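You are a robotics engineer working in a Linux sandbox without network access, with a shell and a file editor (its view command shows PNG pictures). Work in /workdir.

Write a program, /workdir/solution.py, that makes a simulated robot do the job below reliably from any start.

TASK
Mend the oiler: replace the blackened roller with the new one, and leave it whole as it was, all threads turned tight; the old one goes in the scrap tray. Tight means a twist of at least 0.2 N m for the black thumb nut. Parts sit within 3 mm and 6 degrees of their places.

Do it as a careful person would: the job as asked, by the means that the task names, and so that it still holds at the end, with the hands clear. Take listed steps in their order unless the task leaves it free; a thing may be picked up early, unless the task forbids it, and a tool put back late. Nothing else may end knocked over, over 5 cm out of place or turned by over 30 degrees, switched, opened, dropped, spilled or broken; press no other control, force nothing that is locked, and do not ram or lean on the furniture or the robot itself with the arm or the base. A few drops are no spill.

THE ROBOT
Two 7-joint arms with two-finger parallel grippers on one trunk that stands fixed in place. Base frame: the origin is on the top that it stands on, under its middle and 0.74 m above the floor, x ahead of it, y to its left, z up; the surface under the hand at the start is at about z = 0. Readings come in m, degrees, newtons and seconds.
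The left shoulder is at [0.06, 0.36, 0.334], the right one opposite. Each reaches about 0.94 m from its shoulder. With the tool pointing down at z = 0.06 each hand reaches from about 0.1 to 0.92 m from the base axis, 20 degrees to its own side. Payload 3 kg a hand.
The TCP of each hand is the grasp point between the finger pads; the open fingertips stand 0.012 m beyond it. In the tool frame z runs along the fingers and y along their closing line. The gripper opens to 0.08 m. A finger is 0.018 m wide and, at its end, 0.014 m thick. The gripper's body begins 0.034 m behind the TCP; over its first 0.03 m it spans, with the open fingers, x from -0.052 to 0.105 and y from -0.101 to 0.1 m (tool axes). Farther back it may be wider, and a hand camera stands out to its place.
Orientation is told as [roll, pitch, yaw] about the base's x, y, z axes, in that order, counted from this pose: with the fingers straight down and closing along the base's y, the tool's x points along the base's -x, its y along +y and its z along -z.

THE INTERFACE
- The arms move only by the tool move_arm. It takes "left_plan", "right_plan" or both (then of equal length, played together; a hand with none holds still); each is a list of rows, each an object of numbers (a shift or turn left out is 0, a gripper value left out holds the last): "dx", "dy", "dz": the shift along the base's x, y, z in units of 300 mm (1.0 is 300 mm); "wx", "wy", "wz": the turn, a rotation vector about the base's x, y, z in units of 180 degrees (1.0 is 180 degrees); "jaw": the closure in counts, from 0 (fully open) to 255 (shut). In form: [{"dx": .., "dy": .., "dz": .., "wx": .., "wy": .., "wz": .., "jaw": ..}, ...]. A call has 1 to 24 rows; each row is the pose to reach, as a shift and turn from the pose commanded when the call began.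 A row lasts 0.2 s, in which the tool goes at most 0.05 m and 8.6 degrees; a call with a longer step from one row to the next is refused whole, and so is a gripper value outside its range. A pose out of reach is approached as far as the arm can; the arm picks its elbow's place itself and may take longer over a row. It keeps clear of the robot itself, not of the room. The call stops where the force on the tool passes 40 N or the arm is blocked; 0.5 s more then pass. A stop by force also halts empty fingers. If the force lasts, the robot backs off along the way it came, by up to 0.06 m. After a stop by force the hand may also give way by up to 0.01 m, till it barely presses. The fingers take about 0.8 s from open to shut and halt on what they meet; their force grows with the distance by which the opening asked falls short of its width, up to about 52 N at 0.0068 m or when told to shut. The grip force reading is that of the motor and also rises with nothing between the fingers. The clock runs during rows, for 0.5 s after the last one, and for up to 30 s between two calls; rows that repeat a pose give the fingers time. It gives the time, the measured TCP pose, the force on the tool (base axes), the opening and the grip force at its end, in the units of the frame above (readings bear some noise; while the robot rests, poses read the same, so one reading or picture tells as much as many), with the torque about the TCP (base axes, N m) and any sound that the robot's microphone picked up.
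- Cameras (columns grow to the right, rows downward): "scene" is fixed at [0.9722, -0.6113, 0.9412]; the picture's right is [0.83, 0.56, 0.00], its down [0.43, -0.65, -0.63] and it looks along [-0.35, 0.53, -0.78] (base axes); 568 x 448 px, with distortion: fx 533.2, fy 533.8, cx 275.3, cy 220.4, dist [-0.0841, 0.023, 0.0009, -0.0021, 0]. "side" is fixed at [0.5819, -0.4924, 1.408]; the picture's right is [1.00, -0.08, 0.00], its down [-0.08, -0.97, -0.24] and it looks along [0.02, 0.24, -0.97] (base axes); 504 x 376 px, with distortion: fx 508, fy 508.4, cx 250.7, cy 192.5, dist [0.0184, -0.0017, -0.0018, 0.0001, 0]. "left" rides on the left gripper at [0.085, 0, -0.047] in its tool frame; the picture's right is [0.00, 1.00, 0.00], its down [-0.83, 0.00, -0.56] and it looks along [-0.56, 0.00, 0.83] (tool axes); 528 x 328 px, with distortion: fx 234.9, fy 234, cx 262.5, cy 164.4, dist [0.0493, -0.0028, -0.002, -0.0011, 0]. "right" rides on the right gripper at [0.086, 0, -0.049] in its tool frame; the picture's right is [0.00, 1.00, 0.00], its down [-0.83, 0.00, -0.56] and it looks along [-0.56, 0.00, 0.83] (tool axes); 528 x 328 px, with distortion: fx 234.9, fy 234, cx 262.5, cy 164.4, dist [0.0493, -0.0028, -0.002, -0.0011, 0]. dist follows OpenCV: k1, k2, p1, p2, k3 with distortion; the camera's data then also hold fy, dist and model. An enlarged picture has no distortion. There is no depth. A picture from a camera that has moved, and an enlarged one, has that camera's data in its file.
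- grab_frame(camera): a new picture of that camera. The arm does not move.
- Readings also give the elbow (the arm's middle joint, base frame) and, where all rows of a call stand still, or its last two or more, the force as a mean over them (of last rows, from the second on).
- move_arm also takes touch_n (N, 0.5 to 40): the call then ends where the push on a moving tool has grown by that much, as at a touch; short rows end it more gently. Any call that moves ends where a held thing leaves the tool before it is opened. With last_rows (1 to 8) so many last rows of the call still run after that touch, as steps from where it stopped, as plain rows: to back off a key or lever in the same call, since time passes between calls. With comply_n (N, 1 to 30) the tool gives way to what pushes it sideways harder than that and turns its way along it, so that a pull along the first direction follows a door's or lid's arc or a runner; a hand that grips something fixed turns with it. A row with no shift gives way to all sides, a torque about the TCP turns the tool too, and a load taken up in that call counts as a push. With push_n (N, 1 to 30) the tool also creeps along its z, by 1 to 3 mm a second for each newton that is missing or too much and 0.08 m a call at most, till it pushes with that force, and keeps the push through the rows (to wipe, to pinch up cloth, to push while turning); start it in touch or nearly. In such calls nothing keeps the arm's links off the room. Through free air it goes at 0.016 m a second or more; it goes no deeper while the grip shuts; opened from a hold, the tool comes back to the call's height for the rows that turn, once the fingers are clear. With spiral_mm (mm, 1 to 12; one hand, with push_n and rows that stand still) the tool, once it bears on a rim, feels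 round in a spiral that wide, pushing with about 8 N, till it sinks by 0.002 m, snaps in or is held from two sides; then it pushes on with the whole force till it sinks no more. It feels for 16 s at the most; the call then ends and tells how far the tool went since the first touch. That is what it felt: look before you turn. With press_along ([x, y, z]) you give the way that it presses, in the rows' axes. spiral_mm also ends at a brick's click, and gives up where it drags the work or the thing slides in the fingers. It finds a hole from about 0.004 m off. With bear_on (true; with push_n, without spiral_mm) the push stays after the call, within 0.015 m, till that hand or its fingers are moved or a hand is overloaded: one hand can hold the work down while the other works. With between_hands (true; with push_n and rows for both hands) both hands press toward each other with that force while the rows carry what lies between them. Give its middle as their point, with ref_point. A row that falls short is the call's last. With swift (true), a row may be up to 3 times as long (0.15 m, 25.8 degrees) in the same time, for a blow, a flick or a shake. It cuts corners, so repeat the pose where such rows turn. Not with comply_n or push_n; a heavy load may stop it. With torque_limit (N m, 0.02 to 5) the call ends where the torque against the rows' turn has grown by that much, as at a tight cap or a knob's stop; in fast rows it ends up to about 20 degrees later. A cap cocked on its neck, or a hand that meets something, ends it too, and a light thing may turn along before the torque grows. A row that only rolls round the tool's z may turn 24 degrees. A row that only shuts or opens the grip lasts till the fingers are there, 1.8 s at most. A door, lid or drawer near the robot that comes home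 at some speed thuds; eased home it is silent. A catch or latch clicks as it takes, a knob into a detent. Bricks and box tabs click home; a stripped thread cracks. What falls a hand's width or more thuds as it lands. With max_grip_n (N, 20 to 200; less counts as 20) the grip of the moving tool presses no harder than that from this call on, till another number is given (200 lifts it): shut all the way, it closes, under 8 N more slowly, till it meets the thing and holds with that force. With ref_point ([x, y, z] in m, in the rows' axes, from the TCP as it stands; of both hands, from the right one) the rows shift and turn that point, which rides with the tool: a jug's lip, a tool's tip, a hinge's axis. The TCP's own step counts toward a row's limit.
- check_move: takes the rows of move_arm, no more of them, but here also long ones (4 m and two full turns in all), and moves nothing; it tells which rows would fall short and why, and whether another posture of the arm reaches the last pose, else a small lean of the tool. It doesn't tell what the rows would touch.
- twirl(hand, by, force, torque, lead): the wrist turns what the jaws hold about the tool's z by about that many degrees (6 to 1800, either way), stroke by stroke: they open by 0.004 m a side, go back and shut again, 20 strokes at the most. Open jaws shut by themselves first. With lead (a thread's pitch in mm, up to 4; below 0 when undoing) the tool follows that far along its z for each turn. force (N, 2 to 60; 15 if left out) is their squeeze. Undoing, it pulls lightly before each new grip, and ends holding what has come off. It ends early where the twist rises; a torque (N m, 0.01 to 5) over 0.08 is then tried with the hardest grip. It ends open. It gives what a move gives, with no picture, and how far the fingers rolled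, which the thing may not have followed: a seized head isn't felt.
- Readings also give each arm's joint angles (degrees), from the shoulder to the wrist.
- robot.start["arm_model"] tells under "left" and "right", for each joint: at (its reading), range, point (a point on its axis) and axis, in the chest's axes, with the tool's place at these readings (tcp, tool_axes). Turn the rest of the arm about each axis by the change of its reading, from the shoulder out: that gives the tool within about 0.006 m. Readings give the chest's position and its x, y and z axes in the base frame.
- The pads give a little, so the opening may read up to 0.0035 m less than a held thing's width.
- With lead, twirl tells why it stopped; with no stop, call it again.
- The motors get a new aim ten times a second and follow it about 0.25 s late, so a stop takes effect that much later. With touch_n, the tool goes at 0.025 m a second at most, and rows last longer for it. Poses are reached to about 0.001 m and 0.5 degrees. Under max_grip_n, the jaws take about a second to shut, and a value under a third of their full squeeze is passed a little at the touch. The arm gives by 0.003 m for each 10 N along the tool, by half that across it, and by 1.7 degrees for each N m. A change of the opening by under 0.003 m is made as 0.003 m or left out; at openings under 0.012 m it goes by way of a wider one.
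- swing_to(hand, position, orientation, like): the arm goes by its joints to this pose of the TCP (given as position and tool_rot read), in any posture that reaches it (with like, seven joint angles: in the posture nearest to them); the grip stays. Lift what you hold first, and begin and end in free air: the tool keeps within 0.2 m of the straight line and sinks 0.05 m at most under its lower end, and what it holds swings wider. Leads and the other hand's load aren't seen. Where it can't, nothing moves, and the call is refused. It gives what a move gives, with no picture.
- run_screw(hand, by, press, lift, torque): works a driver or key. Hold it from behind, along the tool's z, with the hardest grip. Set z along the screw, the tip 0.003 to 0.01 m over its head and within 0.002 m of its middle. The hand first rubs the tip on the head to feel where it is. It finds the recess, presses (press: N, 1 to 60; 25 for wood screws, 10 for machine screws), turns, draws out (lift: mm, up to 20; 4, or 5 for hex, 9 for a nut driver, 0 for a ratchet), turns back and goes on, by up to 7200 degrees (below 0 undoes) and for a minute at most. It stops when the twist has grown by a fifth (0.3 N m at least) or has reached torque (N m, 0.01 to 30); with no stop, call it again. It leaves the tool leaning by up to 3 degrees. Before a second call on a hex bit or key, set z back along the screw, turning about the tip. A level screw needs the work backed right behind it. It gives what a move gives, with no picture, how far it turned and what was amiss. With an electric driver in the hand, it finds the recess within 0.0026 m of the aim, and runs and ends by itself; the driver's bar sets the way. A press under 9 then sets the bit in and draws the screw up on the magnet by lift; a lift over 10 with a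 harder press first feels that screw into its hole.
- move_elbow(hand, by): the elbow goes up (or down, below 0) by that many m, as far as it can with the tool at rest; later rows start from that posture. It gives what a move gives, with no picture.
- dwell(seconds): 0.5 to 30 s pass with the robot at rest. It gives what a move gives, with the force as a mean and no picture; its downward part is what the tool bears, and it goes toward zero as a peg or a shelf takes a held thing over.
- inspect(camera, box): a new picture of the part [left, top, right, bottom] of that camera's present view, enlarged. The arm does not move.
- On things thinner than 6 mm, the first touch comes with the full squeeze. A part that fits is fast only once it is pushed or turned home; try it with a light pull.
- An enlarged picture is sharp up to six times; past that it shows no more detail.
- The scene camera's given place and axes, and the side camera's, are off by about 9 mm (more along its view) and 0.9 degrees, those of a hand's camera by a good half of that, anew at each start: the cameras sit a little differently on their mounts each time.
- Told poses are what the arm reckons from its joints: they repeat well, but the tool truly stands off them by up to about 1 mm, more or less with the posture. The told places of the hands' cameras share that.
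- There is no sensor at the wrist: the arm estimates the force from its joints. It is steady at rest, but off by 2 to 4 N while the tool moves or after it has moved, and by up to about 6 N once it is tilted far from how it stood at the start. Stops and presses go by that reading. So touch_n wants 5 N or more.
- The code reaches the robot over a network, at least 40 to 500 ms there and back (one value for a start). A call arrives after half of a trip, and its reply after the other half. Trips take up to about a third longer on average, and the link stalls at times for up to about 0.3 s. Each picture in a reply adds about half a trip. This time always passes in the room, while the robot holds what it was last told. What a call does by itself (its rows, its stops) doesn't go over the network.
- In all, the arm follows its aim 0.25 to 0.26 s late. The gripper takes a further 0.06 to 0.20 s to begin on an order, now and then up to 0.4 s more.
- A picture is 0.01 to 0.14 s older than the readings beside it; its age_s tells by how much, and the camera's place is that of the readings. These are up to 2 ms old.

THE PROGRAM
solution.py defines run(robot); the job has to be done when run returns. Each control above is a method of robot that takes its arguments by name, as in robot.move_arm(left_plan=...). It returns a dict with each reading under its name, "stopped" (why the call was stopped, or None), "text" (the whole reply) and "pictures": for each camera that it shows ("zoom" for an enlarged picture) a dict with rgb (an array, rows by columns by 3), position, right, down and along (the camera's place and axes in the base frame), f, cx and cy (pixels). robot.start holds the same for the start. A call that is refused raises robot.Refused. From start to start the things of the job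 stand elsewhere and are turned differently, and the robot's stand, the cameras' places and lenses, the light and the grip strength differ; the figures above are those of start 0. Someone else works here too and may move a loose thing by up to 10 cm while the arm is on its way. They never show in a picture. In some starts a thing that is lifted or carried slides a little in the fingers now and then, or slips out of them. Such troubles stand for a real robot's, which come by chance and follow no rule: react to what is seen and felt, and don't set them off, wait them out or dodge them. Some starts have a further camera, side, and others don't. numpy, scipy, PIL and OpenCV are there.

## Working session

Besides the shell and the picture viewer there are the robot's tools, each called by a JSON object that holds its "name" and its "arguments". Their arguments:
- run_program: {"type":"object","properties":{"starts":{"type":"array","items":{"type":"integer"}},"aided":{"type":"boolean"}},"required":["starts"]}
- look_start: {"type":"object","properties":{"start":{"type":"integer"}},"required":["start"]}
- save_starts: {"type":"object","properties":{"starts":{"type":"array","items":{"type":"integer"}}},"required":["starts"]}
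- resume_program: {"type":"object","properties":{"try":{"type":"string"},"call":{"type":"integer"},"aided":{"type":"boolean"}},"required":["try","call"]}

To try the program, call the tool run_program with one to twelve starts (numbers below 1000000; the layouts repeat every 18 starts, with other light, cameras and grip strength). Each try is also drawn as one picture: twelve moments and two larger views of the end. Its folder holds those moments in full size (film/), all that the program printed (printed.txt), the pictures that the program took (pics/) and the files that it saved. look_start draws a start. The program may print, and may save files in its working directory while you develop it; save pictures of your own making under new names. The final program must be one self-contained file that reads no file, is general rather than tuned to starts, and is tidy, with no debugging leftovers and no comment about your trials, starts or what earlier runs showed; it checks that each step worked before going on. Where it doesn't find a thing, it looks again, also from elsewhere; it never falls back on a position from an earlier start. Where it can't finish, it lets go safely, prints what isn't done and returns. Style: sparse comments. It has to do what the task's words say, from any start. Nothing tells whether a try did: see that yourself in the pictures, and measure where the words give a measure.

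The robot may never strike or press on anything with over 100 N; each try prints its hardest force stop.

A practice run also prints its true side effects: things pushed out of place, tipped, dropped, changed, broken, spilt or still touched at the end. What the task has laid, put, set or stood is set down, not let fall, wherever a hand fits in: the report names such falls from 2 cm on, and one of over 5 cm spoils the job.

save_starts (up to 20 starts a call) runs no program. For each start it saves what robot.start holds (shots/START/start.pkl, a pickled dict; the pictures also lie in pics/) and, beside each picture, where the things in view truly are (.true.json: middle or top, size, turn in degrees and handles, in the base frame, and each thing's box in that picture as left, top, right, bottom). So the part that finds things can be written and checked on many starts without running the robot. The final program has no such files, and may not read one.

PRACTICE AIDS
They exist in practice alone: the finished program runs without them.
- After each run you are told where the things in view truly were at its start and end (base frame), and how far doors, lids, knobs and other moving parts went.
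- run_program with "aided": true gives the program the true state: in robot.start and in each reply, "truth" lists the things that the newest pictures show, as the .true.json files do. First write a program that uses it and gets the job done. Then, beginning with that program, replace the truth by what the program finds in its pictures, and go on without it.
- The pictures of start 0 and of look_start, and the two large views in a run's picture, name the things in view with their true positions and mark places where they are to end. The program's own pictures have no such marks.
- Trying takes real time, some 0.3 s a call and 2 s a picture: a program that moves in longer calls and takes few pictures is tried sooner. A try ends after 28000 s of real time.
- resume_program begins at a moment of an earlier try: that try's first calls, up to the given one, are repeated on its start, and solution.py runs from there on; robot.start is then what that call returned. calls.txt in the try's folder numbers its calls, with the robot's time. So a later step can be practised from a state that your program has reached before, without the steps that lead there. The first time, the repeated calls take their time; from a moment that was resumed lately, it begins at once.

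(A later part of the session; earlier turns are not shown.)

View /tmp/a.png

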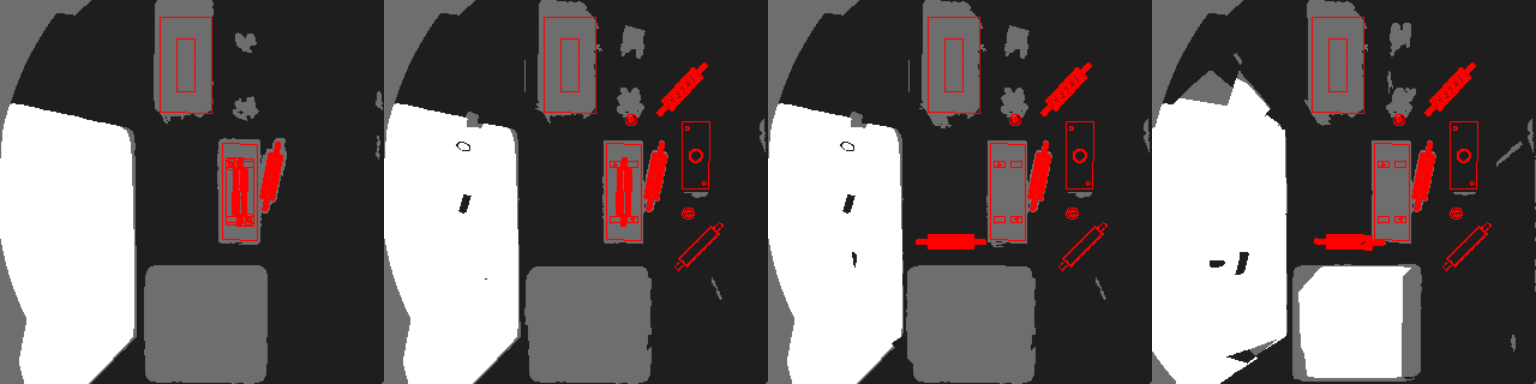

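```bash
cd /workdir; cat build.sh; wc -l src/*.py; cat src/a_core.py src/b_parts.py
```

```text
#!/bin/bash
cd /workdir; cat src/[a-z]_*.py > solution.py; for f in "$@"; do cat dev/$f.py >> solution.py; done; python -m py_compile solution.py && wc -l solution.py
  138 src/a_core.py
  113 src/b_parts.py
  243 src/c_view.py
   51 src/d_table.py
  165 src/e_arm.py
  580 src/f_job.py
 1290 total
"""Mends the strip oiler: takes it apart, swaps the lower roller and builds it up again."""
from contextlib import suppress
from copy import copy
from dataclasses import dataclass

import cv2
import numpy as np
from scipy.spatial import ConvexHull, KDTree
from scipy.spatial.transform import Rotation

CARRY = 0.165       # height of the TCP at which a held part clears the whole oiler
HIGH = 0.36         # height of the TCP at which the hand clears the leaflet
STEEPEST = 47       # degrees by which the hand may lean


class Mishap(Exception):
    """A step did not work, but may be tried again."""


class Failure(Exception):
    """The job cannot go on."""


# ---------------------------------------------------------------- geometry

def frame(place=(0, 0, 0), yaw=0.0):
    pose = np.eye(4)
    pose[:3, :3] = Rotation.from_euler('z', yaw, degrees=True).as_matrix()
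    pose[:len(place), 3] = place
    return pose


def motion(step):
    """Pose from a shift (m) and a rotation vector (rad)."""
    pose = frame(step[:3])
    pose[:3, :3] = Rotation.from_rotvec(step[3:]).as_matrix()
    return pose


def turned(roll=0.0, pitch=0.0, yaw=0.0):
    return frame(yaw=yaw) @ motion((0, 0, 0, 0, np.radians(pitch), 0)) @ motion((0, 0, 0, np.radians(roll), 0, 0))


def flattened(pose):
    return frame(pose[:2, 3], yaw_of(pose))


def lifted(pose, by):
    return frame((0, 0, by)) @ pose


def at_height(pose, height):
    return lifted(pose, height - pose[2, 3])


def apply(pose, points):
    return np.asarray(points, float) @ pose[:3, :3].T + pose[:3, 3]


def yaw_of(pose):
    return np.degrees(np.arctan2(pose[1, 0], pose[0, 0]))


def tilt_of(pose):
    return np.degrees(np.arccos(np.clip(pose[2, 2], -1, 1)))


def wrap(angle, period=360):
    return (angle + period / 2) % period - period / 2


def lattice(*axes):
    return np.stack(np.meshgrid(*axes, indexing='ij'), -1).reshape(-1, len(axes))


inverse = np.linalg.inv
norm = np.linalg.norm


class Solid:
    """The convex hull of some corners, with sample points along its edges."""

    def __init__(self, corners):
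        hull = ConvexHull(corners)
        self.corners = hull.points
        self.planes = np.unique(hull.equations.round(7), axis=0)
        samples = []
        for i, k in np.ndindex(hull.neighbors.shape):
            sides = hull.equations[[i, hull.neighbors[i, k]]]
            bend = sides[0, :3] @ sides[1, :3]
            if i < hull.neighbors[i, k] and bend < 0.9999:
                a, b = hull.points[np.delete(hull.simplices[i], k)]
                count = int(np.ceil(norm(b - a) / 0.002))
                samples += [(*(a + (b - a) * (n + 0.5) / count), *(b - a) / norm(b - a), *sides.ravel(), bend)
                            for n in range(count)]
        samples = np.array(samples)
        self.samples, self.sides, self.sharp = samples[:, :6], samples[:, 6:14].reshape(-1, 2, 4), samples[:, 14] < 0.5

    def edges(self, eye):
        facing = self.sides @ np.r_[eye, 1] > 0
        return self.samples[facing.any(1) & (self.sharp | ~facing.all(1))]

    def hides(self, points, eye):
        rate = (eye - points) @ self.planes[:, :3].T + 1e-12
        cross = -(points @ self.planes[:, :3].T + self.planes[:, 3] + 0.0002) / rate
        return np.where(rate < 0, cross, 0).max(1).clip(0) < np.where(rate > 0, cross, 1).min(1)


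def box(x, y, z):
    """A box between two values along each axis; a single value is a half width."""
    return Solid(lattice(*[(-span, span) if np.isscalar(span) else span for span in (x, y, z)]))


def rod(radius, ends, chamfer=0.0, centre=(0, 0), axis=2):
    angles = np.linspace(0, 2 * np.pi, 36 if radius > 0.008 else 20, endpoint=False)
    circle = np.c_[np.cos(angles), np.sin(angles)]
    rings = {(ends[0], radius - chamfer), (ends[0] + chamfer, radius),
             (ends[1] - chamfer, radius), (ends[1], radius - chamfer)}
    return Solid(np.vstack([np.insert(centre + r * circle, axis, level, 1) for level, r in sorted(rings)]))


def corners(shape, pose=np.eye(4)):
    return apply(pose, np.vstack([solid.corners for solid in shape]))


def overlap(points, things):
    """How deep the points lie in the table or in any of the things, each a shape and a pose."""
    depths = [-(apply(inverse(pose), points) @ solid.planes[:, :3].T + solid.planes[:, 3]).max(1).min()
              for shape, pose in things for solid in shape]
    return max(-points[:, 2].min(), *depths)


def contour(shape, eye, stride):
    """The points of a shape's edges that are seen from the eye, and their directions."""
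    edges = np.vstack([solid.edges(eye) for solid in shape])[::stride]
    for solid in shape:
        edges = edges[~solid.hides(edges[:, :3], eye)]
    return edges[:, :3], edges[:, 3:]


# ---------------------------------------------------------------- the things of the job

@dataclass(eq=False)
class Part:
    """A loose thing; its origin is the middle of its underside, with x along its length."""
    name: str
    colour: tuple           # least and most log(R/G), log(B/G) and log(G), counted from the table's
    shape: list
    patch: tuple            # half length and half width of the coloured area seen from above
    middle: float           # height of that area
    width: float = 0.0      # between the fingers
    grasp: float = 0.0      # height of the TCP over the origin
    falls: tuple = ()       # the rolls, pitches and yaws with which it may lie after a fall
    rests: tuple = ()       # the pitches at which it can stand, each with the tilt from which it settles there
    pose: np.ndarray = None
    seat: np.ndarray = None
    lost: bool = False      # the pose is only a guess

    @property
    def long(self):
        return self.patch[0] > self.patch[1]

    @property
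    def seated(self):
        return self.pose is self.seat and not self.lost

    @property
    def on_table(self):
        return self.pose is not None and self.pose[2, 3] == 0 and self.pose[2, 2] > 0.9999 and not self.lost

    def place(self, pose):
        """Takes a measured pose, made exact where the part is in its seat or stands on the table."""
        if self.shape is ROLLER:
            spin = np.degrees(np.arctan2(pose[2, 1], pose[2, 2]))
            pose = pose @ frame((0, 0, 0.015)) @ turned(roll=-spin) @ frame((0, 0, -0.015))
        if self.pose is not None and pose[:3, 0] @ self.pose[:3, 0] < 0:
            pose = pose @ frame(yaw=180)
        if tilt_of(pose) < (12 if self.shape is NUT else 4):
            error = inverse(self.seat) @ pose
            if abs(pose[2, 3]) < 0.003:
                pose = flattened(pose)
            elif norm(error[:3, 3]) < 0.004 and (self.shape is NUT or abs(error[1, 0]) < 0.07):
                pose = self.seat
            elif self.shape is NUT:
                pose = frame(apply(pose, (0, 0, self.middle)) - (0, 0, self.middle))
        self.pose, self.lost = pose, False


SHEEN = ((-0.08, -0.16, -1.3), (0.08, 0.15, 0.8))
WOOD = ((-0.055, -0.12, -1.3), (0.055, 0.09, 0.6))
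WHITE = ((-0.24, 0.06, 0.0), (-0.02, 0.36, 2.0))
YELLOW = ((0.0, -2.0, -1.3), (0.45, -0.35, 2.0))
BRASS = ((0.0, -2.0, -1.8), (0.6, -0.25, 2.0))
RED = ((0.4, -0.5, -2.2), (1.6, 0.6, 1.0))
BLUE = ((-1.3, 0.48, -2.0), (-0.3, 1.5, 1.0))
STEEL = ((-0.3, 0.1, -0.9), (-0.04, 0.45, 2.0))
BLACK = ((-0.36, 0.14, -3.0), (-0.06, 0.6, 0.1))
SOOT = ((-0.2, -0.05, -3.0), (0.12, 0.4, -0.5))

STUDS = np.array([[-0.057, -0.018], [0.057, 0.018]])
STUD_TOP, POST_TOP, BASE_TOP, TRAY_FLOOR = 0.118, 0.092, 0.0095, 0.004
THREAD, LEAD, LOOSE = 0.006, 0.00075, 0.033     # a nut's whole travel, its travel in a stroke, an opening clear of it
BASE = [box(0.1, 0.036, (0, BASE_TOP))]
POSTS = [box((x, x + 0.013), (y, y + 0.0225), (BASE_TOP, POST_TOP))
         for x in (-0.0635, 0.0505) for y in (-0.028, 0.0055)]
FRAME = BASE + POSTS + [rod(0.003, (POST_TOP, STUD_TOP), centre=stud) for stud in STUDS]
ROLLER = [rod(radius, ends, 0.001, (0, 0.015), axis=0)
          for radius, ends in ((0.015, (-0.048, 0.048)), (0.005, (0.0475, 0.072)), (0.005, (-0.072, -0.0475)))]
WICK = [box(0.0478, 0.0118, (0.005, 0.0148)), box(0.046, 0.01, (0, 0.005)),
        box((0.0478, 0.0658), 0.005, (0.005, 0.0148)), box((-0.0658, -0.0478), 0.005, (0.005, 0.0148))]
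TRAY = [box(0.055, 0.018, (TRAY_FLOOR, TRAY_FLOOR + 0.0002)), box(0.099, 0.0535, (0.0288, 0.029))]


def bridge_shape(z=0.0):
    return [box(0.07, 0.028, (z, z + 0.008)), rod(0.012, (z + 0.013, z + 0.042), 0.001),
            rod(0.014, (z + 0.042, z + 0.046), 0.001)]


def nut_shape(z=0.0, centre=(0, 0)):
    return [rod(0.012, (z + 0.004, z + 0.014), centre=centre)]


BRIDGE = bridge_shape() + [rod(0.0034, (0.0078, 0.008), centre=stud) for stud in STUDS]
NUT = nut_shape() + [rod(0.007, (0, 0.004)), rod(0.0033, (0, 0.0002)), rod(0.0033, (0.0138, 0.014))]
WHOLE = BASE + POSTS + bridge_shape(POST_TOP) + nut_shape(0.1, STUDS[0]) + nut_shape(0.1, STUDS[1])


def roller(name, colour):
    return Part(name, colour, ROLLER, (0.048, 0.015), 0.018, 0.03, 0.018, ([0], range(-40, 41, 10), [0]), [(0, 15)])


def wick_bar():
    return Part('wick bar', RED, WICK, (0.056, 0.011), 0.009, 0.024, 0.014,
                (range(0, 360, 45), (-15, 0, 15), [0]), [(0, 15), (90, 0), (-90, 0)])


def bridge():
    return Part('bridge', BRASS, BRIDGE, (0.014, 0.014), 0.03, 0.028, 0.032,
                (range(-120, 121, 20), range(-30, 31, 15), range(0, 180, 12)), [(0, 50)])


def thumb_nut(which):
    return Part(f'{which} thumb nut', BLACK, NUT, (0.0115, 0.0115), 0.009, 0.024, 0.0145,
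                ([0], range(0, 181, 45), range(0, 360, 60)), [(0, 30), (90, 20), (-90, 20)])


def fingers(opening):
    """The fingers in the hand's frame: origin at the TCP, z up, and x the way that its camera looks."""
    profile = ((0.002, -0.013), (0.016, -0.013), (0.031, 0.025), (0.031, 0.04), (0.002, 0.04))
    return [Solid([(x, side * (opening / 2 + y), z) for x in (-0.0105, 0.0105) for y, z in profile])
            for side in (-1, 1)]
```

```bash
cd /workdir; cat src/c_view.py src/d_table.py
```

```text
# ---------------------------------------------------------------- pictures

class View:
    """A picture with its camera; the mount is the correction of the camera's told place."""

    def __init__(self, picture, mount=np.eye(4), wood=None):
        self.rgb = np.asarray(picture['rgb'], np.float32)
        self.smooth = cv2.GaussianBlur(self.rgb, (0, 0), 0.7)
        self.told = frame(picture['position'])
        self.told[:3, :3] = np.array([picture['right'], picture['down'], picture['along']]).T
        self.mount = mount
        self.focal = np.array([picture['f'], picture.get('fy', picture['f'])])
        self.centre = np.array([picture['cx'], picture['cy']])
        self.dist = picture.get('dist', np.zeros(5))
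        self.usable = np.zeros(self.rgb.shape[:2], np.uint8)
        self.usable[2:-2, 2:-2] = 1
        self.screens = []
        red, green, blue = np.moveaxis(np.log(self.smooth + 4), 2, 0)
        tint = np.dstack([red - green, blue - green, green])
        self.wood = np.median(tint[(red - blue > 0.17) & (red - blue < 0.7)], 0) if wood is None else wood
        self.tint = tint - self.wood
        wooden = self.coloured(SHEEN)[..., None]
        nearby = cv2.blur(np.dstack([self.tint * wooden, wooden]), (71, 71))
        self.tint -= nearby[..., :3] / (nearby[..., 3:] + 0.03)

    @property
    def pose(self):
        return self.told @ self.mount

    def project(self, points, nudge=np.eye(4)):
        local = apply(inverse(self.pose @ nudge), points)
        x, y = np.moveaxis(local[..., :2] / np.maximum(local[..., 2:], 1e-3), -1, 0).clip(-3, 3)
        k1, k2, p1, p2 = self.dist[:4]
        r = x * x + y * y
        gain = 1 + k1 * r.clip(0, 2) + k2 * r.clip(0, 2) ** 2
        bent = np.stack([x * gain + 2 * p1 * x * y + p2 * (r + 2 * x * x),
                         y * gain + 2 * p2 * x * y + p1 * (r + 2 * y * y)], -1)
        return bent * self.focal + self.centre

    def coloured(self, colour):
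        return ((self.tint > colour[0]) & (self.tint < colour[1])).all(2).astype(np.float32)

    def without(self, shape, pose, margin=1):
        """This view with whatever the shape covers left out."""
        view = copy(self)
        view.usable = self.usable.copy()
        for solid in shape:
            outline = cv2.convexHull(self.project(apply(pose, solid.corners)).astype(np.int32))
            cv2.fillConvexPoly(view.usable, outline, 0)
            cv2.polylines(view.usable, [outline], True, 0, margin)
        return view

    def behind(self, things):
        """This view with the knowledge that these things, each a shape and a pose, hide what is behind them."""
        view = copy(self)
        view.screens = [(solid, inverse(pose)) for shape, pose in things for solid in shape]
        return view

    @staticmethod
    def sample(image, pixels, how=cv2.INTER_LINEAR):
        return cv2.remap(image, pixels.astype(np.float32), None, how)

    def shows(self, pixels):
        return self.sample(self.usable, pixels, cv2.INTER_NEAREST) > 0

    def sees(self, points):
        seen = self.shows(self.project(points)[None])[0]
        for solid, into in self.screens:
            seen &= ~solid.hides(apply(into, points), apply(into, self.pose[:3, 3]))
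        return seen


class Probe:
    """The contrast of pictures across the edges of a shape, within some pixels of where they should be."""

    def __init__(self, views, shape, pose, reach, stride=1):
        self.steps = np.arange(-reach - 1, reach + 1.1, 0.5)
        self.lines, contrast = [], []
        for view in views:
            points, tangents = contour(shape, apply(inverse(pose), view.pose[:3, 3]), stride)
            keep = view.sees(apply(pose, points))
            keep[0] = True
            pixels = view.project(apply(pose, points[keep]))
            along = view.project(apply(pose, (points + 1e-4 * tangents)[keep])) - pixels
            along /= norm(along, axis=1)[:, None] + 1e-12
            across = along[:, ::-1] * [1, -1]
            line = pixels[:, None] + self.steps[:, None] * across[:, None]
            colour = sum(view.sample(view.smooth, line + k * along[:, None]) for k in (-1.5, 0, 1.5)) / 3
            slope = norm(np.gradient(colour, 0.5, axis=1), axis=2) * 100 / (colour.mean(2) + 40)
            contrast.append(slope * view.shows(line))
            self.lines.append((view, points[keep], pixels, across))
        self.contrast = np.vstack(contrast)

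    def shift(self, pose, nudge=np.eye(4)):
        return np.hstack([((view.project(apply(pose, points), nudge) - pixels) * across).sum(1)
                          for view, points, pixels, across in self.lines])

    def peaks(self):
        """Offset and weight of the best edge along each search line."""
        c = self.contrast
        left, middle, right = c[:, :-2], c[:, 1:-1], c[:, 2:]
        steps = self.steps[1:-1]
        merit = ((middle > left) & (middle >= right)) * middle / (middle + 8) * np.exp(-(steps / steps[-1]) ** 2)
        rows, best = np.arange(len(c)), merit.argmax(1)
        left, middle, right = left[rows, best], middle[rows, best], right[rows, best]
        offset = steps[best] + (0.25 * (left - right) / np.minimum(left - 2 * middle + right, -1e-6)).clip(-0.25, 0.25)
        return offset, (merit.max(1) > 0) * middle ** 2 / (middle ** 2 + 16)

    def support(self):
        offset, weight = self.peaks()
        return float(np.mean(weight * np.exp(-offset ** 2 / 2))) if len(offset) >= 12 else 0.0


def derivative(function, spread):
    return np.array([function(step) - function(-step) for step in np.diag(spread) * 0.01]).T * 50


def solve(residual, weight, spread, scale):
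    """Robust least squares; spread is the expected size of each unknown."""
    slope, start = derivative(residual, spread), residual(np.zeros(len(spread)))
    step = np.zeros(len(spread))
    for _ in range(8):
        trust = weight / (1 + ((start + slope @ step) / scale) ** 2)
        step = -np.linalg.solve(slope.T @ (slope * trust[:, None]) + np.eye(len(step)), slope.T @ (trust * start))
    return step * spread


def spread_of(shift, turn):
    return np.r_[np.broadcast_to(shift, 3), np.radians(np.broadcast_to(turn, 3))]


def search(views, shape, pose, spread, count):
    """Distinct poses within the spread at which the shape's edges meet the most contrast."""
    draws = np.random.default_rng(0).uniform(-1, 1, (2500, 6))
    probe = Probe(views, shape, pose, 40, len(views))
    slope = derivative(lambda step: probe.shift(pose @ motion(step)), spread)
    blur = max(1.0, 0.08 * np.median(norm(slope, axis=1)))
    merit = cv2.GaussianBlur(probe.contrast / (probe.contrast + 8), (0, 1), 2 * blur)
    shifts = draws @ slope.T
    cells = (2 * (shifts - probe.steps[0])).round().astype(int).clip(0, len(probe.steps) - 1)
    merit = merit[np.arange(len(merit)), cells].mean(1)
    for _ in range(count):
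        best = merit.argmax()
        merit[np.abs(shifts - shifts[best]).mean(1) < 1.5 * blur] = 0
        yield pose @ motion(draws[best] * spread)


def refine(views, shape, pose, spread, stride=1):
    pose = next(search(views, shape, pose, spread * 0.3, 1))
    for reach in (4, 2.5, 2):
        probe = Probe(views, shape, pose, reach, stride)
        offset, weight = probe.peaks()
        pose = pose @ motion(solve(lambda step: probe.shift(pose @ motion(step)) - offset, weight, spread, reach / 4))
    return pose, Probe(views, shape, pose, 2, stride).support()


def best_of(sightings):
    return max(sightings, key=lambda sighting: sighting[1], default=(None, 0))


def fit(views, shape, guess, spread, tries=3):
    """The pose of a shape near a guess, and the share of its edges that the pictures bear out."""
    starts = [guess, *search(views, shape, guess, spread, tries)]
    return best_of(refine(views, shape, start, spread) for start in starts)


def patches(views, colour, patch, heights, centre, radius, count):
    """Places near the centre where a patch of that colour and size stands out, each with its score."""
    cell = max(0.002, radius / 160)
    steps = np.arange(-radius, radius, cell)
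    points = lattice(centre[0] + steps, centre[1] + steps, [0]).reshape(len(steps), -1, 3)
    size = int((np.hypot(*patch[:2]) + 0.016) / cell)
    around = lattice(*[np.arange(-size, size + 1) * cell] * 2, [0]).reshape(2 * size + 1, -1, 3)
    kernels = {}
    for yaw in np.arange(0, 180, 7.5) if patch[0] > patch[1] else [0]:
        beyond = (np.abs(apply(frame(yaw=-yaw), around)[..., :2]) - patch[:2]).max(2)
        inside, ring = beyond < 0, (beyond > 0.004) & (beyond < 0.014)
        kernels[yaw] = inside / inside.sum() - ring / ring.sum()
    masks = [(2 * view.coloured(colour) - 1) * view.usable for view in views]
    best, where = np.zeros(points.shape[:2]), np.zeros((*points.shape[:2], 2))
    for height in heights:
        match = np.mean([view.sample(mask, view.project(points + (0, 0, height))) for view, mask in zip(views, masks)], 0)
        for yaw, kernel in kernels.items():
            score = cv2.filter2D(match, -1, kernel, borderType=0) / 2
            where[score > best] = height, yaw
            best = np.maximum(best, score)
    for _ in range(count):
        at = np.unravel_index(best.argmax(), best.shape)
        if best[at] < 0.3 / np.sqrt(len(views)):
            return
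        yield frame((*points[at][:2], where[at][0]), where[at][1]), best[at]
        best[norm(points - points[at], axis=2) < 1.5 * patch[0]] = 0


def find(view, part, centre, radius):
    """Sightings of a long part that stands upright on the table, as (pose, quality)."""
    for place, score in patches([view], part.colour, part.patch, [part.middle], centre, radius, 3):
        pose, support = fit([view], part.shape, at_height(place, 0), spread_of((0.008, 0.008, 0.001), (0, 0, 8)), 2)
        yield pose, np.sqrt(support * score)


def likely_poses(views, part, place, count=30):
    """The ways for a fallen part to lie at a patch of its colour that agree best with the colours round it."""
    points = np.vstack([0.8 * solid.samples[::5, :3] + 0.2 * solid.corners.mean(0) for solid in part.shape])
    shifts = np.arange(-0.036, 0.037, 0.006) if part.long else [0]
    poses = np.array([[place @ turned(*angles) @ frame((shift, 0, -part.middle)) for shift in shifts]
                      for angles in lattice(*part.falls)])
    points = np.array([apply(pose, points) for pose in poses.reshape(-1, 4, 4)])
    score = -10.0 * (points[..., 2].min(1) < -0.01)
    for view in views:
        mask = np.maximum(view.coloured(part.colour), view.coloured(STEEL) * (part.shape is BRIDGE))
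        score = score + view.sample(cv2.GaussianBlur(mask, (0, 0), 1.5), view.project(points)).mean(1)
    score = score.reshape(poses.shape[:2])
    return [poses[k, score[k].argmax()] for k in np.argsort(-score.max(1))[:count]]


def identify(views, part, guesses, things):
    """The pose near one of the guesses that the pictures bear out best without its lying inside other things."""
    sightings = [fit(views, part.shape, guess, spread_of((0.006, 0.005, 0.006), (15, 10, 10)), 1) for guess in guesses]
    return best_of((pose, support - 60 * max(overlap(corners(part.shape, pose), things) - 0.0015, 0))
                   for pose, support in sightings)


def calibrate(views, shape, guesses):
    """Joint fit of a standing shape's pose and the mount of the hand camera that saw it."""
    pose, mount = frame(guesses[0][:2, 3], yaw_of(guesses[0])), views[0].mount
    spread = np.r_[spread_of((0.02, 0.02, 0), (0, 0, 5)), spread_of(0.01, 2)]
    for reach in (2, 3, 3, 2, 2):
        probes = [Probe([view], shape, guess, reach) for view, guess in zip(views, guesses)]
        offset, weight = np.hstack([probe.peaks() for probe in probes])

        def residual(step):
            moved, nudge = pose @ motion(step[:6]), motion(step[6:])
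            return np.hstack([probe.shift(moved, nudge) for probe in probes]) - offset

        step = solve(residual, weight, spread, reach / 3)
        pose, mount = pose @ motion(step[:6]), mount @ motion(step[6:])
        guesses = [pose] * len(views)
        for view in views:
            view.mount = mount
    return pose, mount, np.median([Probe([view], shape, pose, 2).support() for view in views])


class Table:
    """A map of how high the things on the table may stand; what has not been seen counts as cluttered."""
    CELL, CLUTTER, TALL = 0.0025, 0.033, 0.3

    def __init__(self, centre):
        steps = np.arange(-0.55, 0.55, self.CELL)
        self.points = lattice(centre[0] + steps, centre[1] + steps, [0]).reshape(len(steps), -1, 3)
        self.height = np.full(self.points.shape[:2], self.CLUTTER)

    def blobs(self, mask, area):
        _, labels, stats, _ = cv2.connectedComponentsWithStats(mask.astype(np.uint8))
        return mask & (stats[:, cv2.CC_STAT_AREA] * self.CELL ** 2 > area)[labels]

    def update(self, view):
        pixels = view.project(self.points)
        eye = view.pose[:3, 3]
        seen = view.shows(pixels) & (norm(self.points[..., :2] - eye[:2], axis=2) < 1.5 * eye[2])
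        seen = cv2.erode(seen.astype(np.uint8), np.ones((3, 3))) > 0
        tint = cv2.GaussianBlur(view.sample(view.tint, pixels), (0, 0), 0.8)
        edged = np.hypot(*np.gradient(tint[..., 2])) > 0.12
        cluttered = self.blobs(seen & (edged | ((tint < WOOD[0]) | (tint > WOOD[1])).any(2)), 1.5e-4)
        bright = seen & cluttered & (tint[..., 2] > 0.38) & (tint[..., 0] < 0.02)
        tall = self.blobs(cv2.morphologyEx(bright.astype(np.uint8), cv2.MORPH_CLOSE, np.ones((5, 5))) > 0, 0.015)
        self.height[seen & ~cluttered] = 0
        self.height[cluttered] = np.maximum(self.height[cluttered], self.CLUTTER)
        for outline in cv2.findContours(tall.astype(np.uint8), cv2.RETR_EXTERNAL, cv2.CHAIN_APPROX_SIMPLE)[0]:
            cv2.fillConvexPoly(self.height, cv2.convexHull(outline), self.TALL)

    def distance_to_tall(self, places):
        tall = self.points[::2, ::2][self.height[::2, ::2] == self.TALL]
        return KDTree(np.vstack([tall, (9, 9, 0)])[:, :2]).query(np.asarray(places)[:, :2])[0]

    def tops(self):
        _, labels = cv2.connectedComponents((self.height == 0).astype(np.uint8))
        bare = labels == 1 + np.bincount(labels.ravel(), minlength=2)[1:].argmax()
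        return np.dstack([self.points[..., :2], np.maximum(self.height, self.CLUTTER)])[::2, ::2][~bare[::2, ::2]]


def blue_places(pictures):
    """The places on the table that look bluest in these pictures."""
    points = lattice(np.arange(0.2, 0.9, 0.005), np.arange(-0.5, 0.5, 0.005), [0.02]).reshape(140, -1, 3)
    blue = 0
    for view in map(View, pictures):
        pixels = view.project(points)
        blue = blue + cv2.GaussianBlur(view.sample(view.coloured(BLUE), pixels) * view.shows(pixels), (0, 0), 8)
    while blue.max() > 0.03:
        place = points[np.unravel_index(blue.argmax(), blue.shape)]
        yield place[:2]
        blue[norm(points - place, axis=2) < 0.2] = 0
```

```bash
cd /workdir; cat src/e_arm.py
```

```text
# ---------------------------------------------------------------- the arm

def hand_blocks(opening):
    """The hand as blocks that reach from x0 to x1, from y0 to y1 on either side, and upward from z0."""
    pad = opening / 2
    return ((-0.01, 0.01, pad, pad + 0.015, -0.012), (-0.01, 0.01, pad, pad + 0.022, 0.003),
            (-0.011, 0.011, pad, pad + 0.028, 0.016), (-0.021, 0.021, -1, 0.102, 0.034),
            (-0.031, 0.031, -1, 0.102, 0.045), (0.03, 0.053, -1, 0.017, 0.045),
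            (-0.111, -0.075, -1, 0.013, 0.042), (-0.085, -0.03, -1, 0.006, 0.068), (-0.08, 0.08, -1, 0.08, 0.11))


def clearance(hand, opening, tops):
    """How far the hand at this pose stays from things of which the tops are given."""
    x, y, z = apply(inverse(hand), tops).T
    y = np.abs(y)
    return min(np.max([x0 - x, x - x1, y0 - y, y - y1, z0 - z], 0).min(initial=1)
               for x0, x1, y0, y1, z0 in hand_blocks(opening))


def underside(hand):
    """The height of the lowest point of the hand at this pose."""
    along, across, up, height = hand[2]
    return height + min(min(x0 * along, x1 * along) - y1 * abs(across) + z0 * up
                        for x0, x1, _, y1, z0 in hand_blocks(0.036))


class Arm:
    def __init__(self, robot, side):
        self.robot, self.side, self.reading = robot, side, robot.start
        self.sign = 1 if side == 'left' else -1
        self.shoulder = np.array([0.06, 0.36 * self.sign, 0.334])
        self.load = None        # the width of what the fingers should be holding

    @property
    def pose(self):
        pose = frame(self.reading[self.side + '_position'])
        pose[:3, :3] = Rotation.from_euler('xyz', self.reading[self.side + '_tool_rot'], degrees=True).as_matrix()
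        return pose

    @property
    def height(self):
        return self.pose[2, 3]

    @property
    def opening(self):
        return self.reading[self.side + '_opening']

    @property
    def torque(self):
        return self.reading[self.side + '_ft_torque'][2]

    @property
    def slipped(self):
        return self.load is not None and self.opening < self.load - 0.006

    def bearing(self, place):
        return np.degrees(np.arctan2(place[1] - self.shoulder[1], place[0] - self.shoulder[0]))

    def twist(self, hand):
        """How far the last joint stands from the middle of its range, counter-clockwise from above."""
        return wrap(yaw_of(hand) - self.bearing(hand[:2, 3]) + 45 * self.sign)

    def twisted(self, place, twist):
        return frame(place, self.bearing(place) - 45 * self.sign + twist)

    def slack(self, hand):
        """By how much the pose lies within the arm's reach."""
        up = hand[:3, 2]
        wrist = hand[:3, 3] + 0.21 * up - self.shoulder
        outward = wrist - (wrist @ up) * up
        wrist -= 0.088 * outward / norm(outward)
        span = norm(wrist)
        forearm = np.arccos(min((span ** 2 + 0.0475) / (0.786 * span), 1)) - np.arcsin(wrist[2] / span)
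        bend = np.degrees(np.arctan2(up[2], -up[:2] @ wrist[:2] / norm(wrist[:2])) - forearm) - 12
        return min(0.712 - span, span - 0.205, (150 - abs(self.twist(hand))) / 1000, (bend + 30) / 1000)

    def play(self, rows, **options):
        try:
            self.reading = self.robot.move_arm(**{self.side + '_plan': rows}, **options)
        except self.robot.Refused as refusal:
            raise Mishap(refusal) from None
        if self.slipped:
            raise Mishap('the part slipped out of the fingers')
        if self.reading['stopped'] and not options:
            raise Mishap(self.reading['stopped'])

    @staticmethod
    def row(shift=(0, 0, 0), turn=(0, 0, 0)):
        return dict(zip(('dx', 'dy', 'dz', 'wx', 'wy', 'wz'), np.r_[np.divide(shift, 0.3), np.divide(turn, 180)].tolist()))

    @staticmethod
    def jaw(opening):
        return {'jaw': int(np.clip(round(255 * (1 - opening / 0.08)), 0, 255))}

    def path(self, goal, pace=0.035):
        """Poses along an arc round the shoulder, turning the way that the last joint allows."""
        start = self.pose
        ends = np.array([(self.bearing(p[:2, 3]), norm(p[:2, 3] - self.shoulder[:2]), p[2, 3]) for p in (start, goal)])
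        sweep, outward, rise = ends[1] - ends[0]
        turn = self.twist(goal) - self.twist(start) + sweep
        lean = Rotation.from_matrix((inverse(frame(yaw=turn) @ start) @ goal)[:3, :3]).as_rotvec()
        length = norm([np.radians(sweep) * ends[:, 1].max(), outward, rise])
        count = int(max(length / pace, (abs(turn) + np.degrees(norm(lean))) / 8.3)) + 1
        path = []
        for share in np.linspace(0, 1, count + 1):
            bearing, radius, height = ends[0] + share * (ends[1] - ends[0])
            pose = frame(yaw=share * turn) @ start @ motion(np.r_[0, 0, 0, share * lean])
            pose[:3, 3] = apply(frame(self.shoulder[:2], bearing), (radius, 0, height))
            path.append(pose)
        return path

    def go(self, goal, pace=0.035):
        path = self.path(goal, pace)
        for first in range(0, len(path) - 1, 20):
            origin, *poses = path[first:first + 21]
            rows = [self.row(p[:3, 3] - origin[:3, 3],
                             Rotation.from_matrix(p[:3, :3] @ origin[:3, :3].T).as_rotvec(degrees=True)) for p in poses]
            self.play(rows + rows[-1:])

    def settle(self, goal):
        for slack in (1, 1.5, 2):
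            error = inverse(self.pose) @ goal
            if norm(error[:2, 3]) < 0.0003 * slack and abs(yaw_of(error)) < 0.2 * slack and tilt_of(error) < 0.4 * slack:
                if abs(error[2, 3]) < 0.001:
                    return
            self.go(goal)

    def rise(self, height=CARRY):
        if self.height < height - 0.005:
            self.go(at_height(self.pose, height), 0.02)

    def lower(self, height, beyond=0.0):
        """Goes straight down, slowly at last; tells whether the hand got to that height before it met something."""
        for _ in range(4):
            before = self.height
            drop = before - height + beyond
            depths = np.r_[np.arange(0.005, drop - 0.006, 0.005), drop - np.array([0.006, 0.004, 0.002, 0.001, 0, 0])]
            self.play([self.row((0, 0, -depth)) for depth in depths[depths > 0][:24]] or [self.row()], touch_n=7)
            if self.height < height + 0.004 - beyond or self.height > before - 0.002:
                break
        return self.height < height + 0.004

    def feel_in(self):
        """Feels for the hole with what bears on its rim."""
        self.play([self.row()] * 3, push_n=8, spiral_mm=3)

    def grip(self, opening):
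        self.play([self.jaw(opening)])

    def spin(self, opening, angle, rise=0.0, step=23.0):
        """Sets the fingers, then rolls the hand."""
        count = int(abs(angle) / step) + 1
        rows = [self.row((0, 0, rise * k / count), (0, 0, angle * k / count)) for k in range(1, count + 1)]
        self.play([self.jaw(opening)] + rows)

    def resistance(self, opening):
        """The mean torque that the hand meets in short clockwise turns."""
        self.grip(opening)
        torques = []
        for _ in range(10):
            self.play([self.row(turn=(0, 0, -3.5)), self.row(turn=(0, 0, -7))])
            torques.append(self.torque)
        return np.mean(torques)
```

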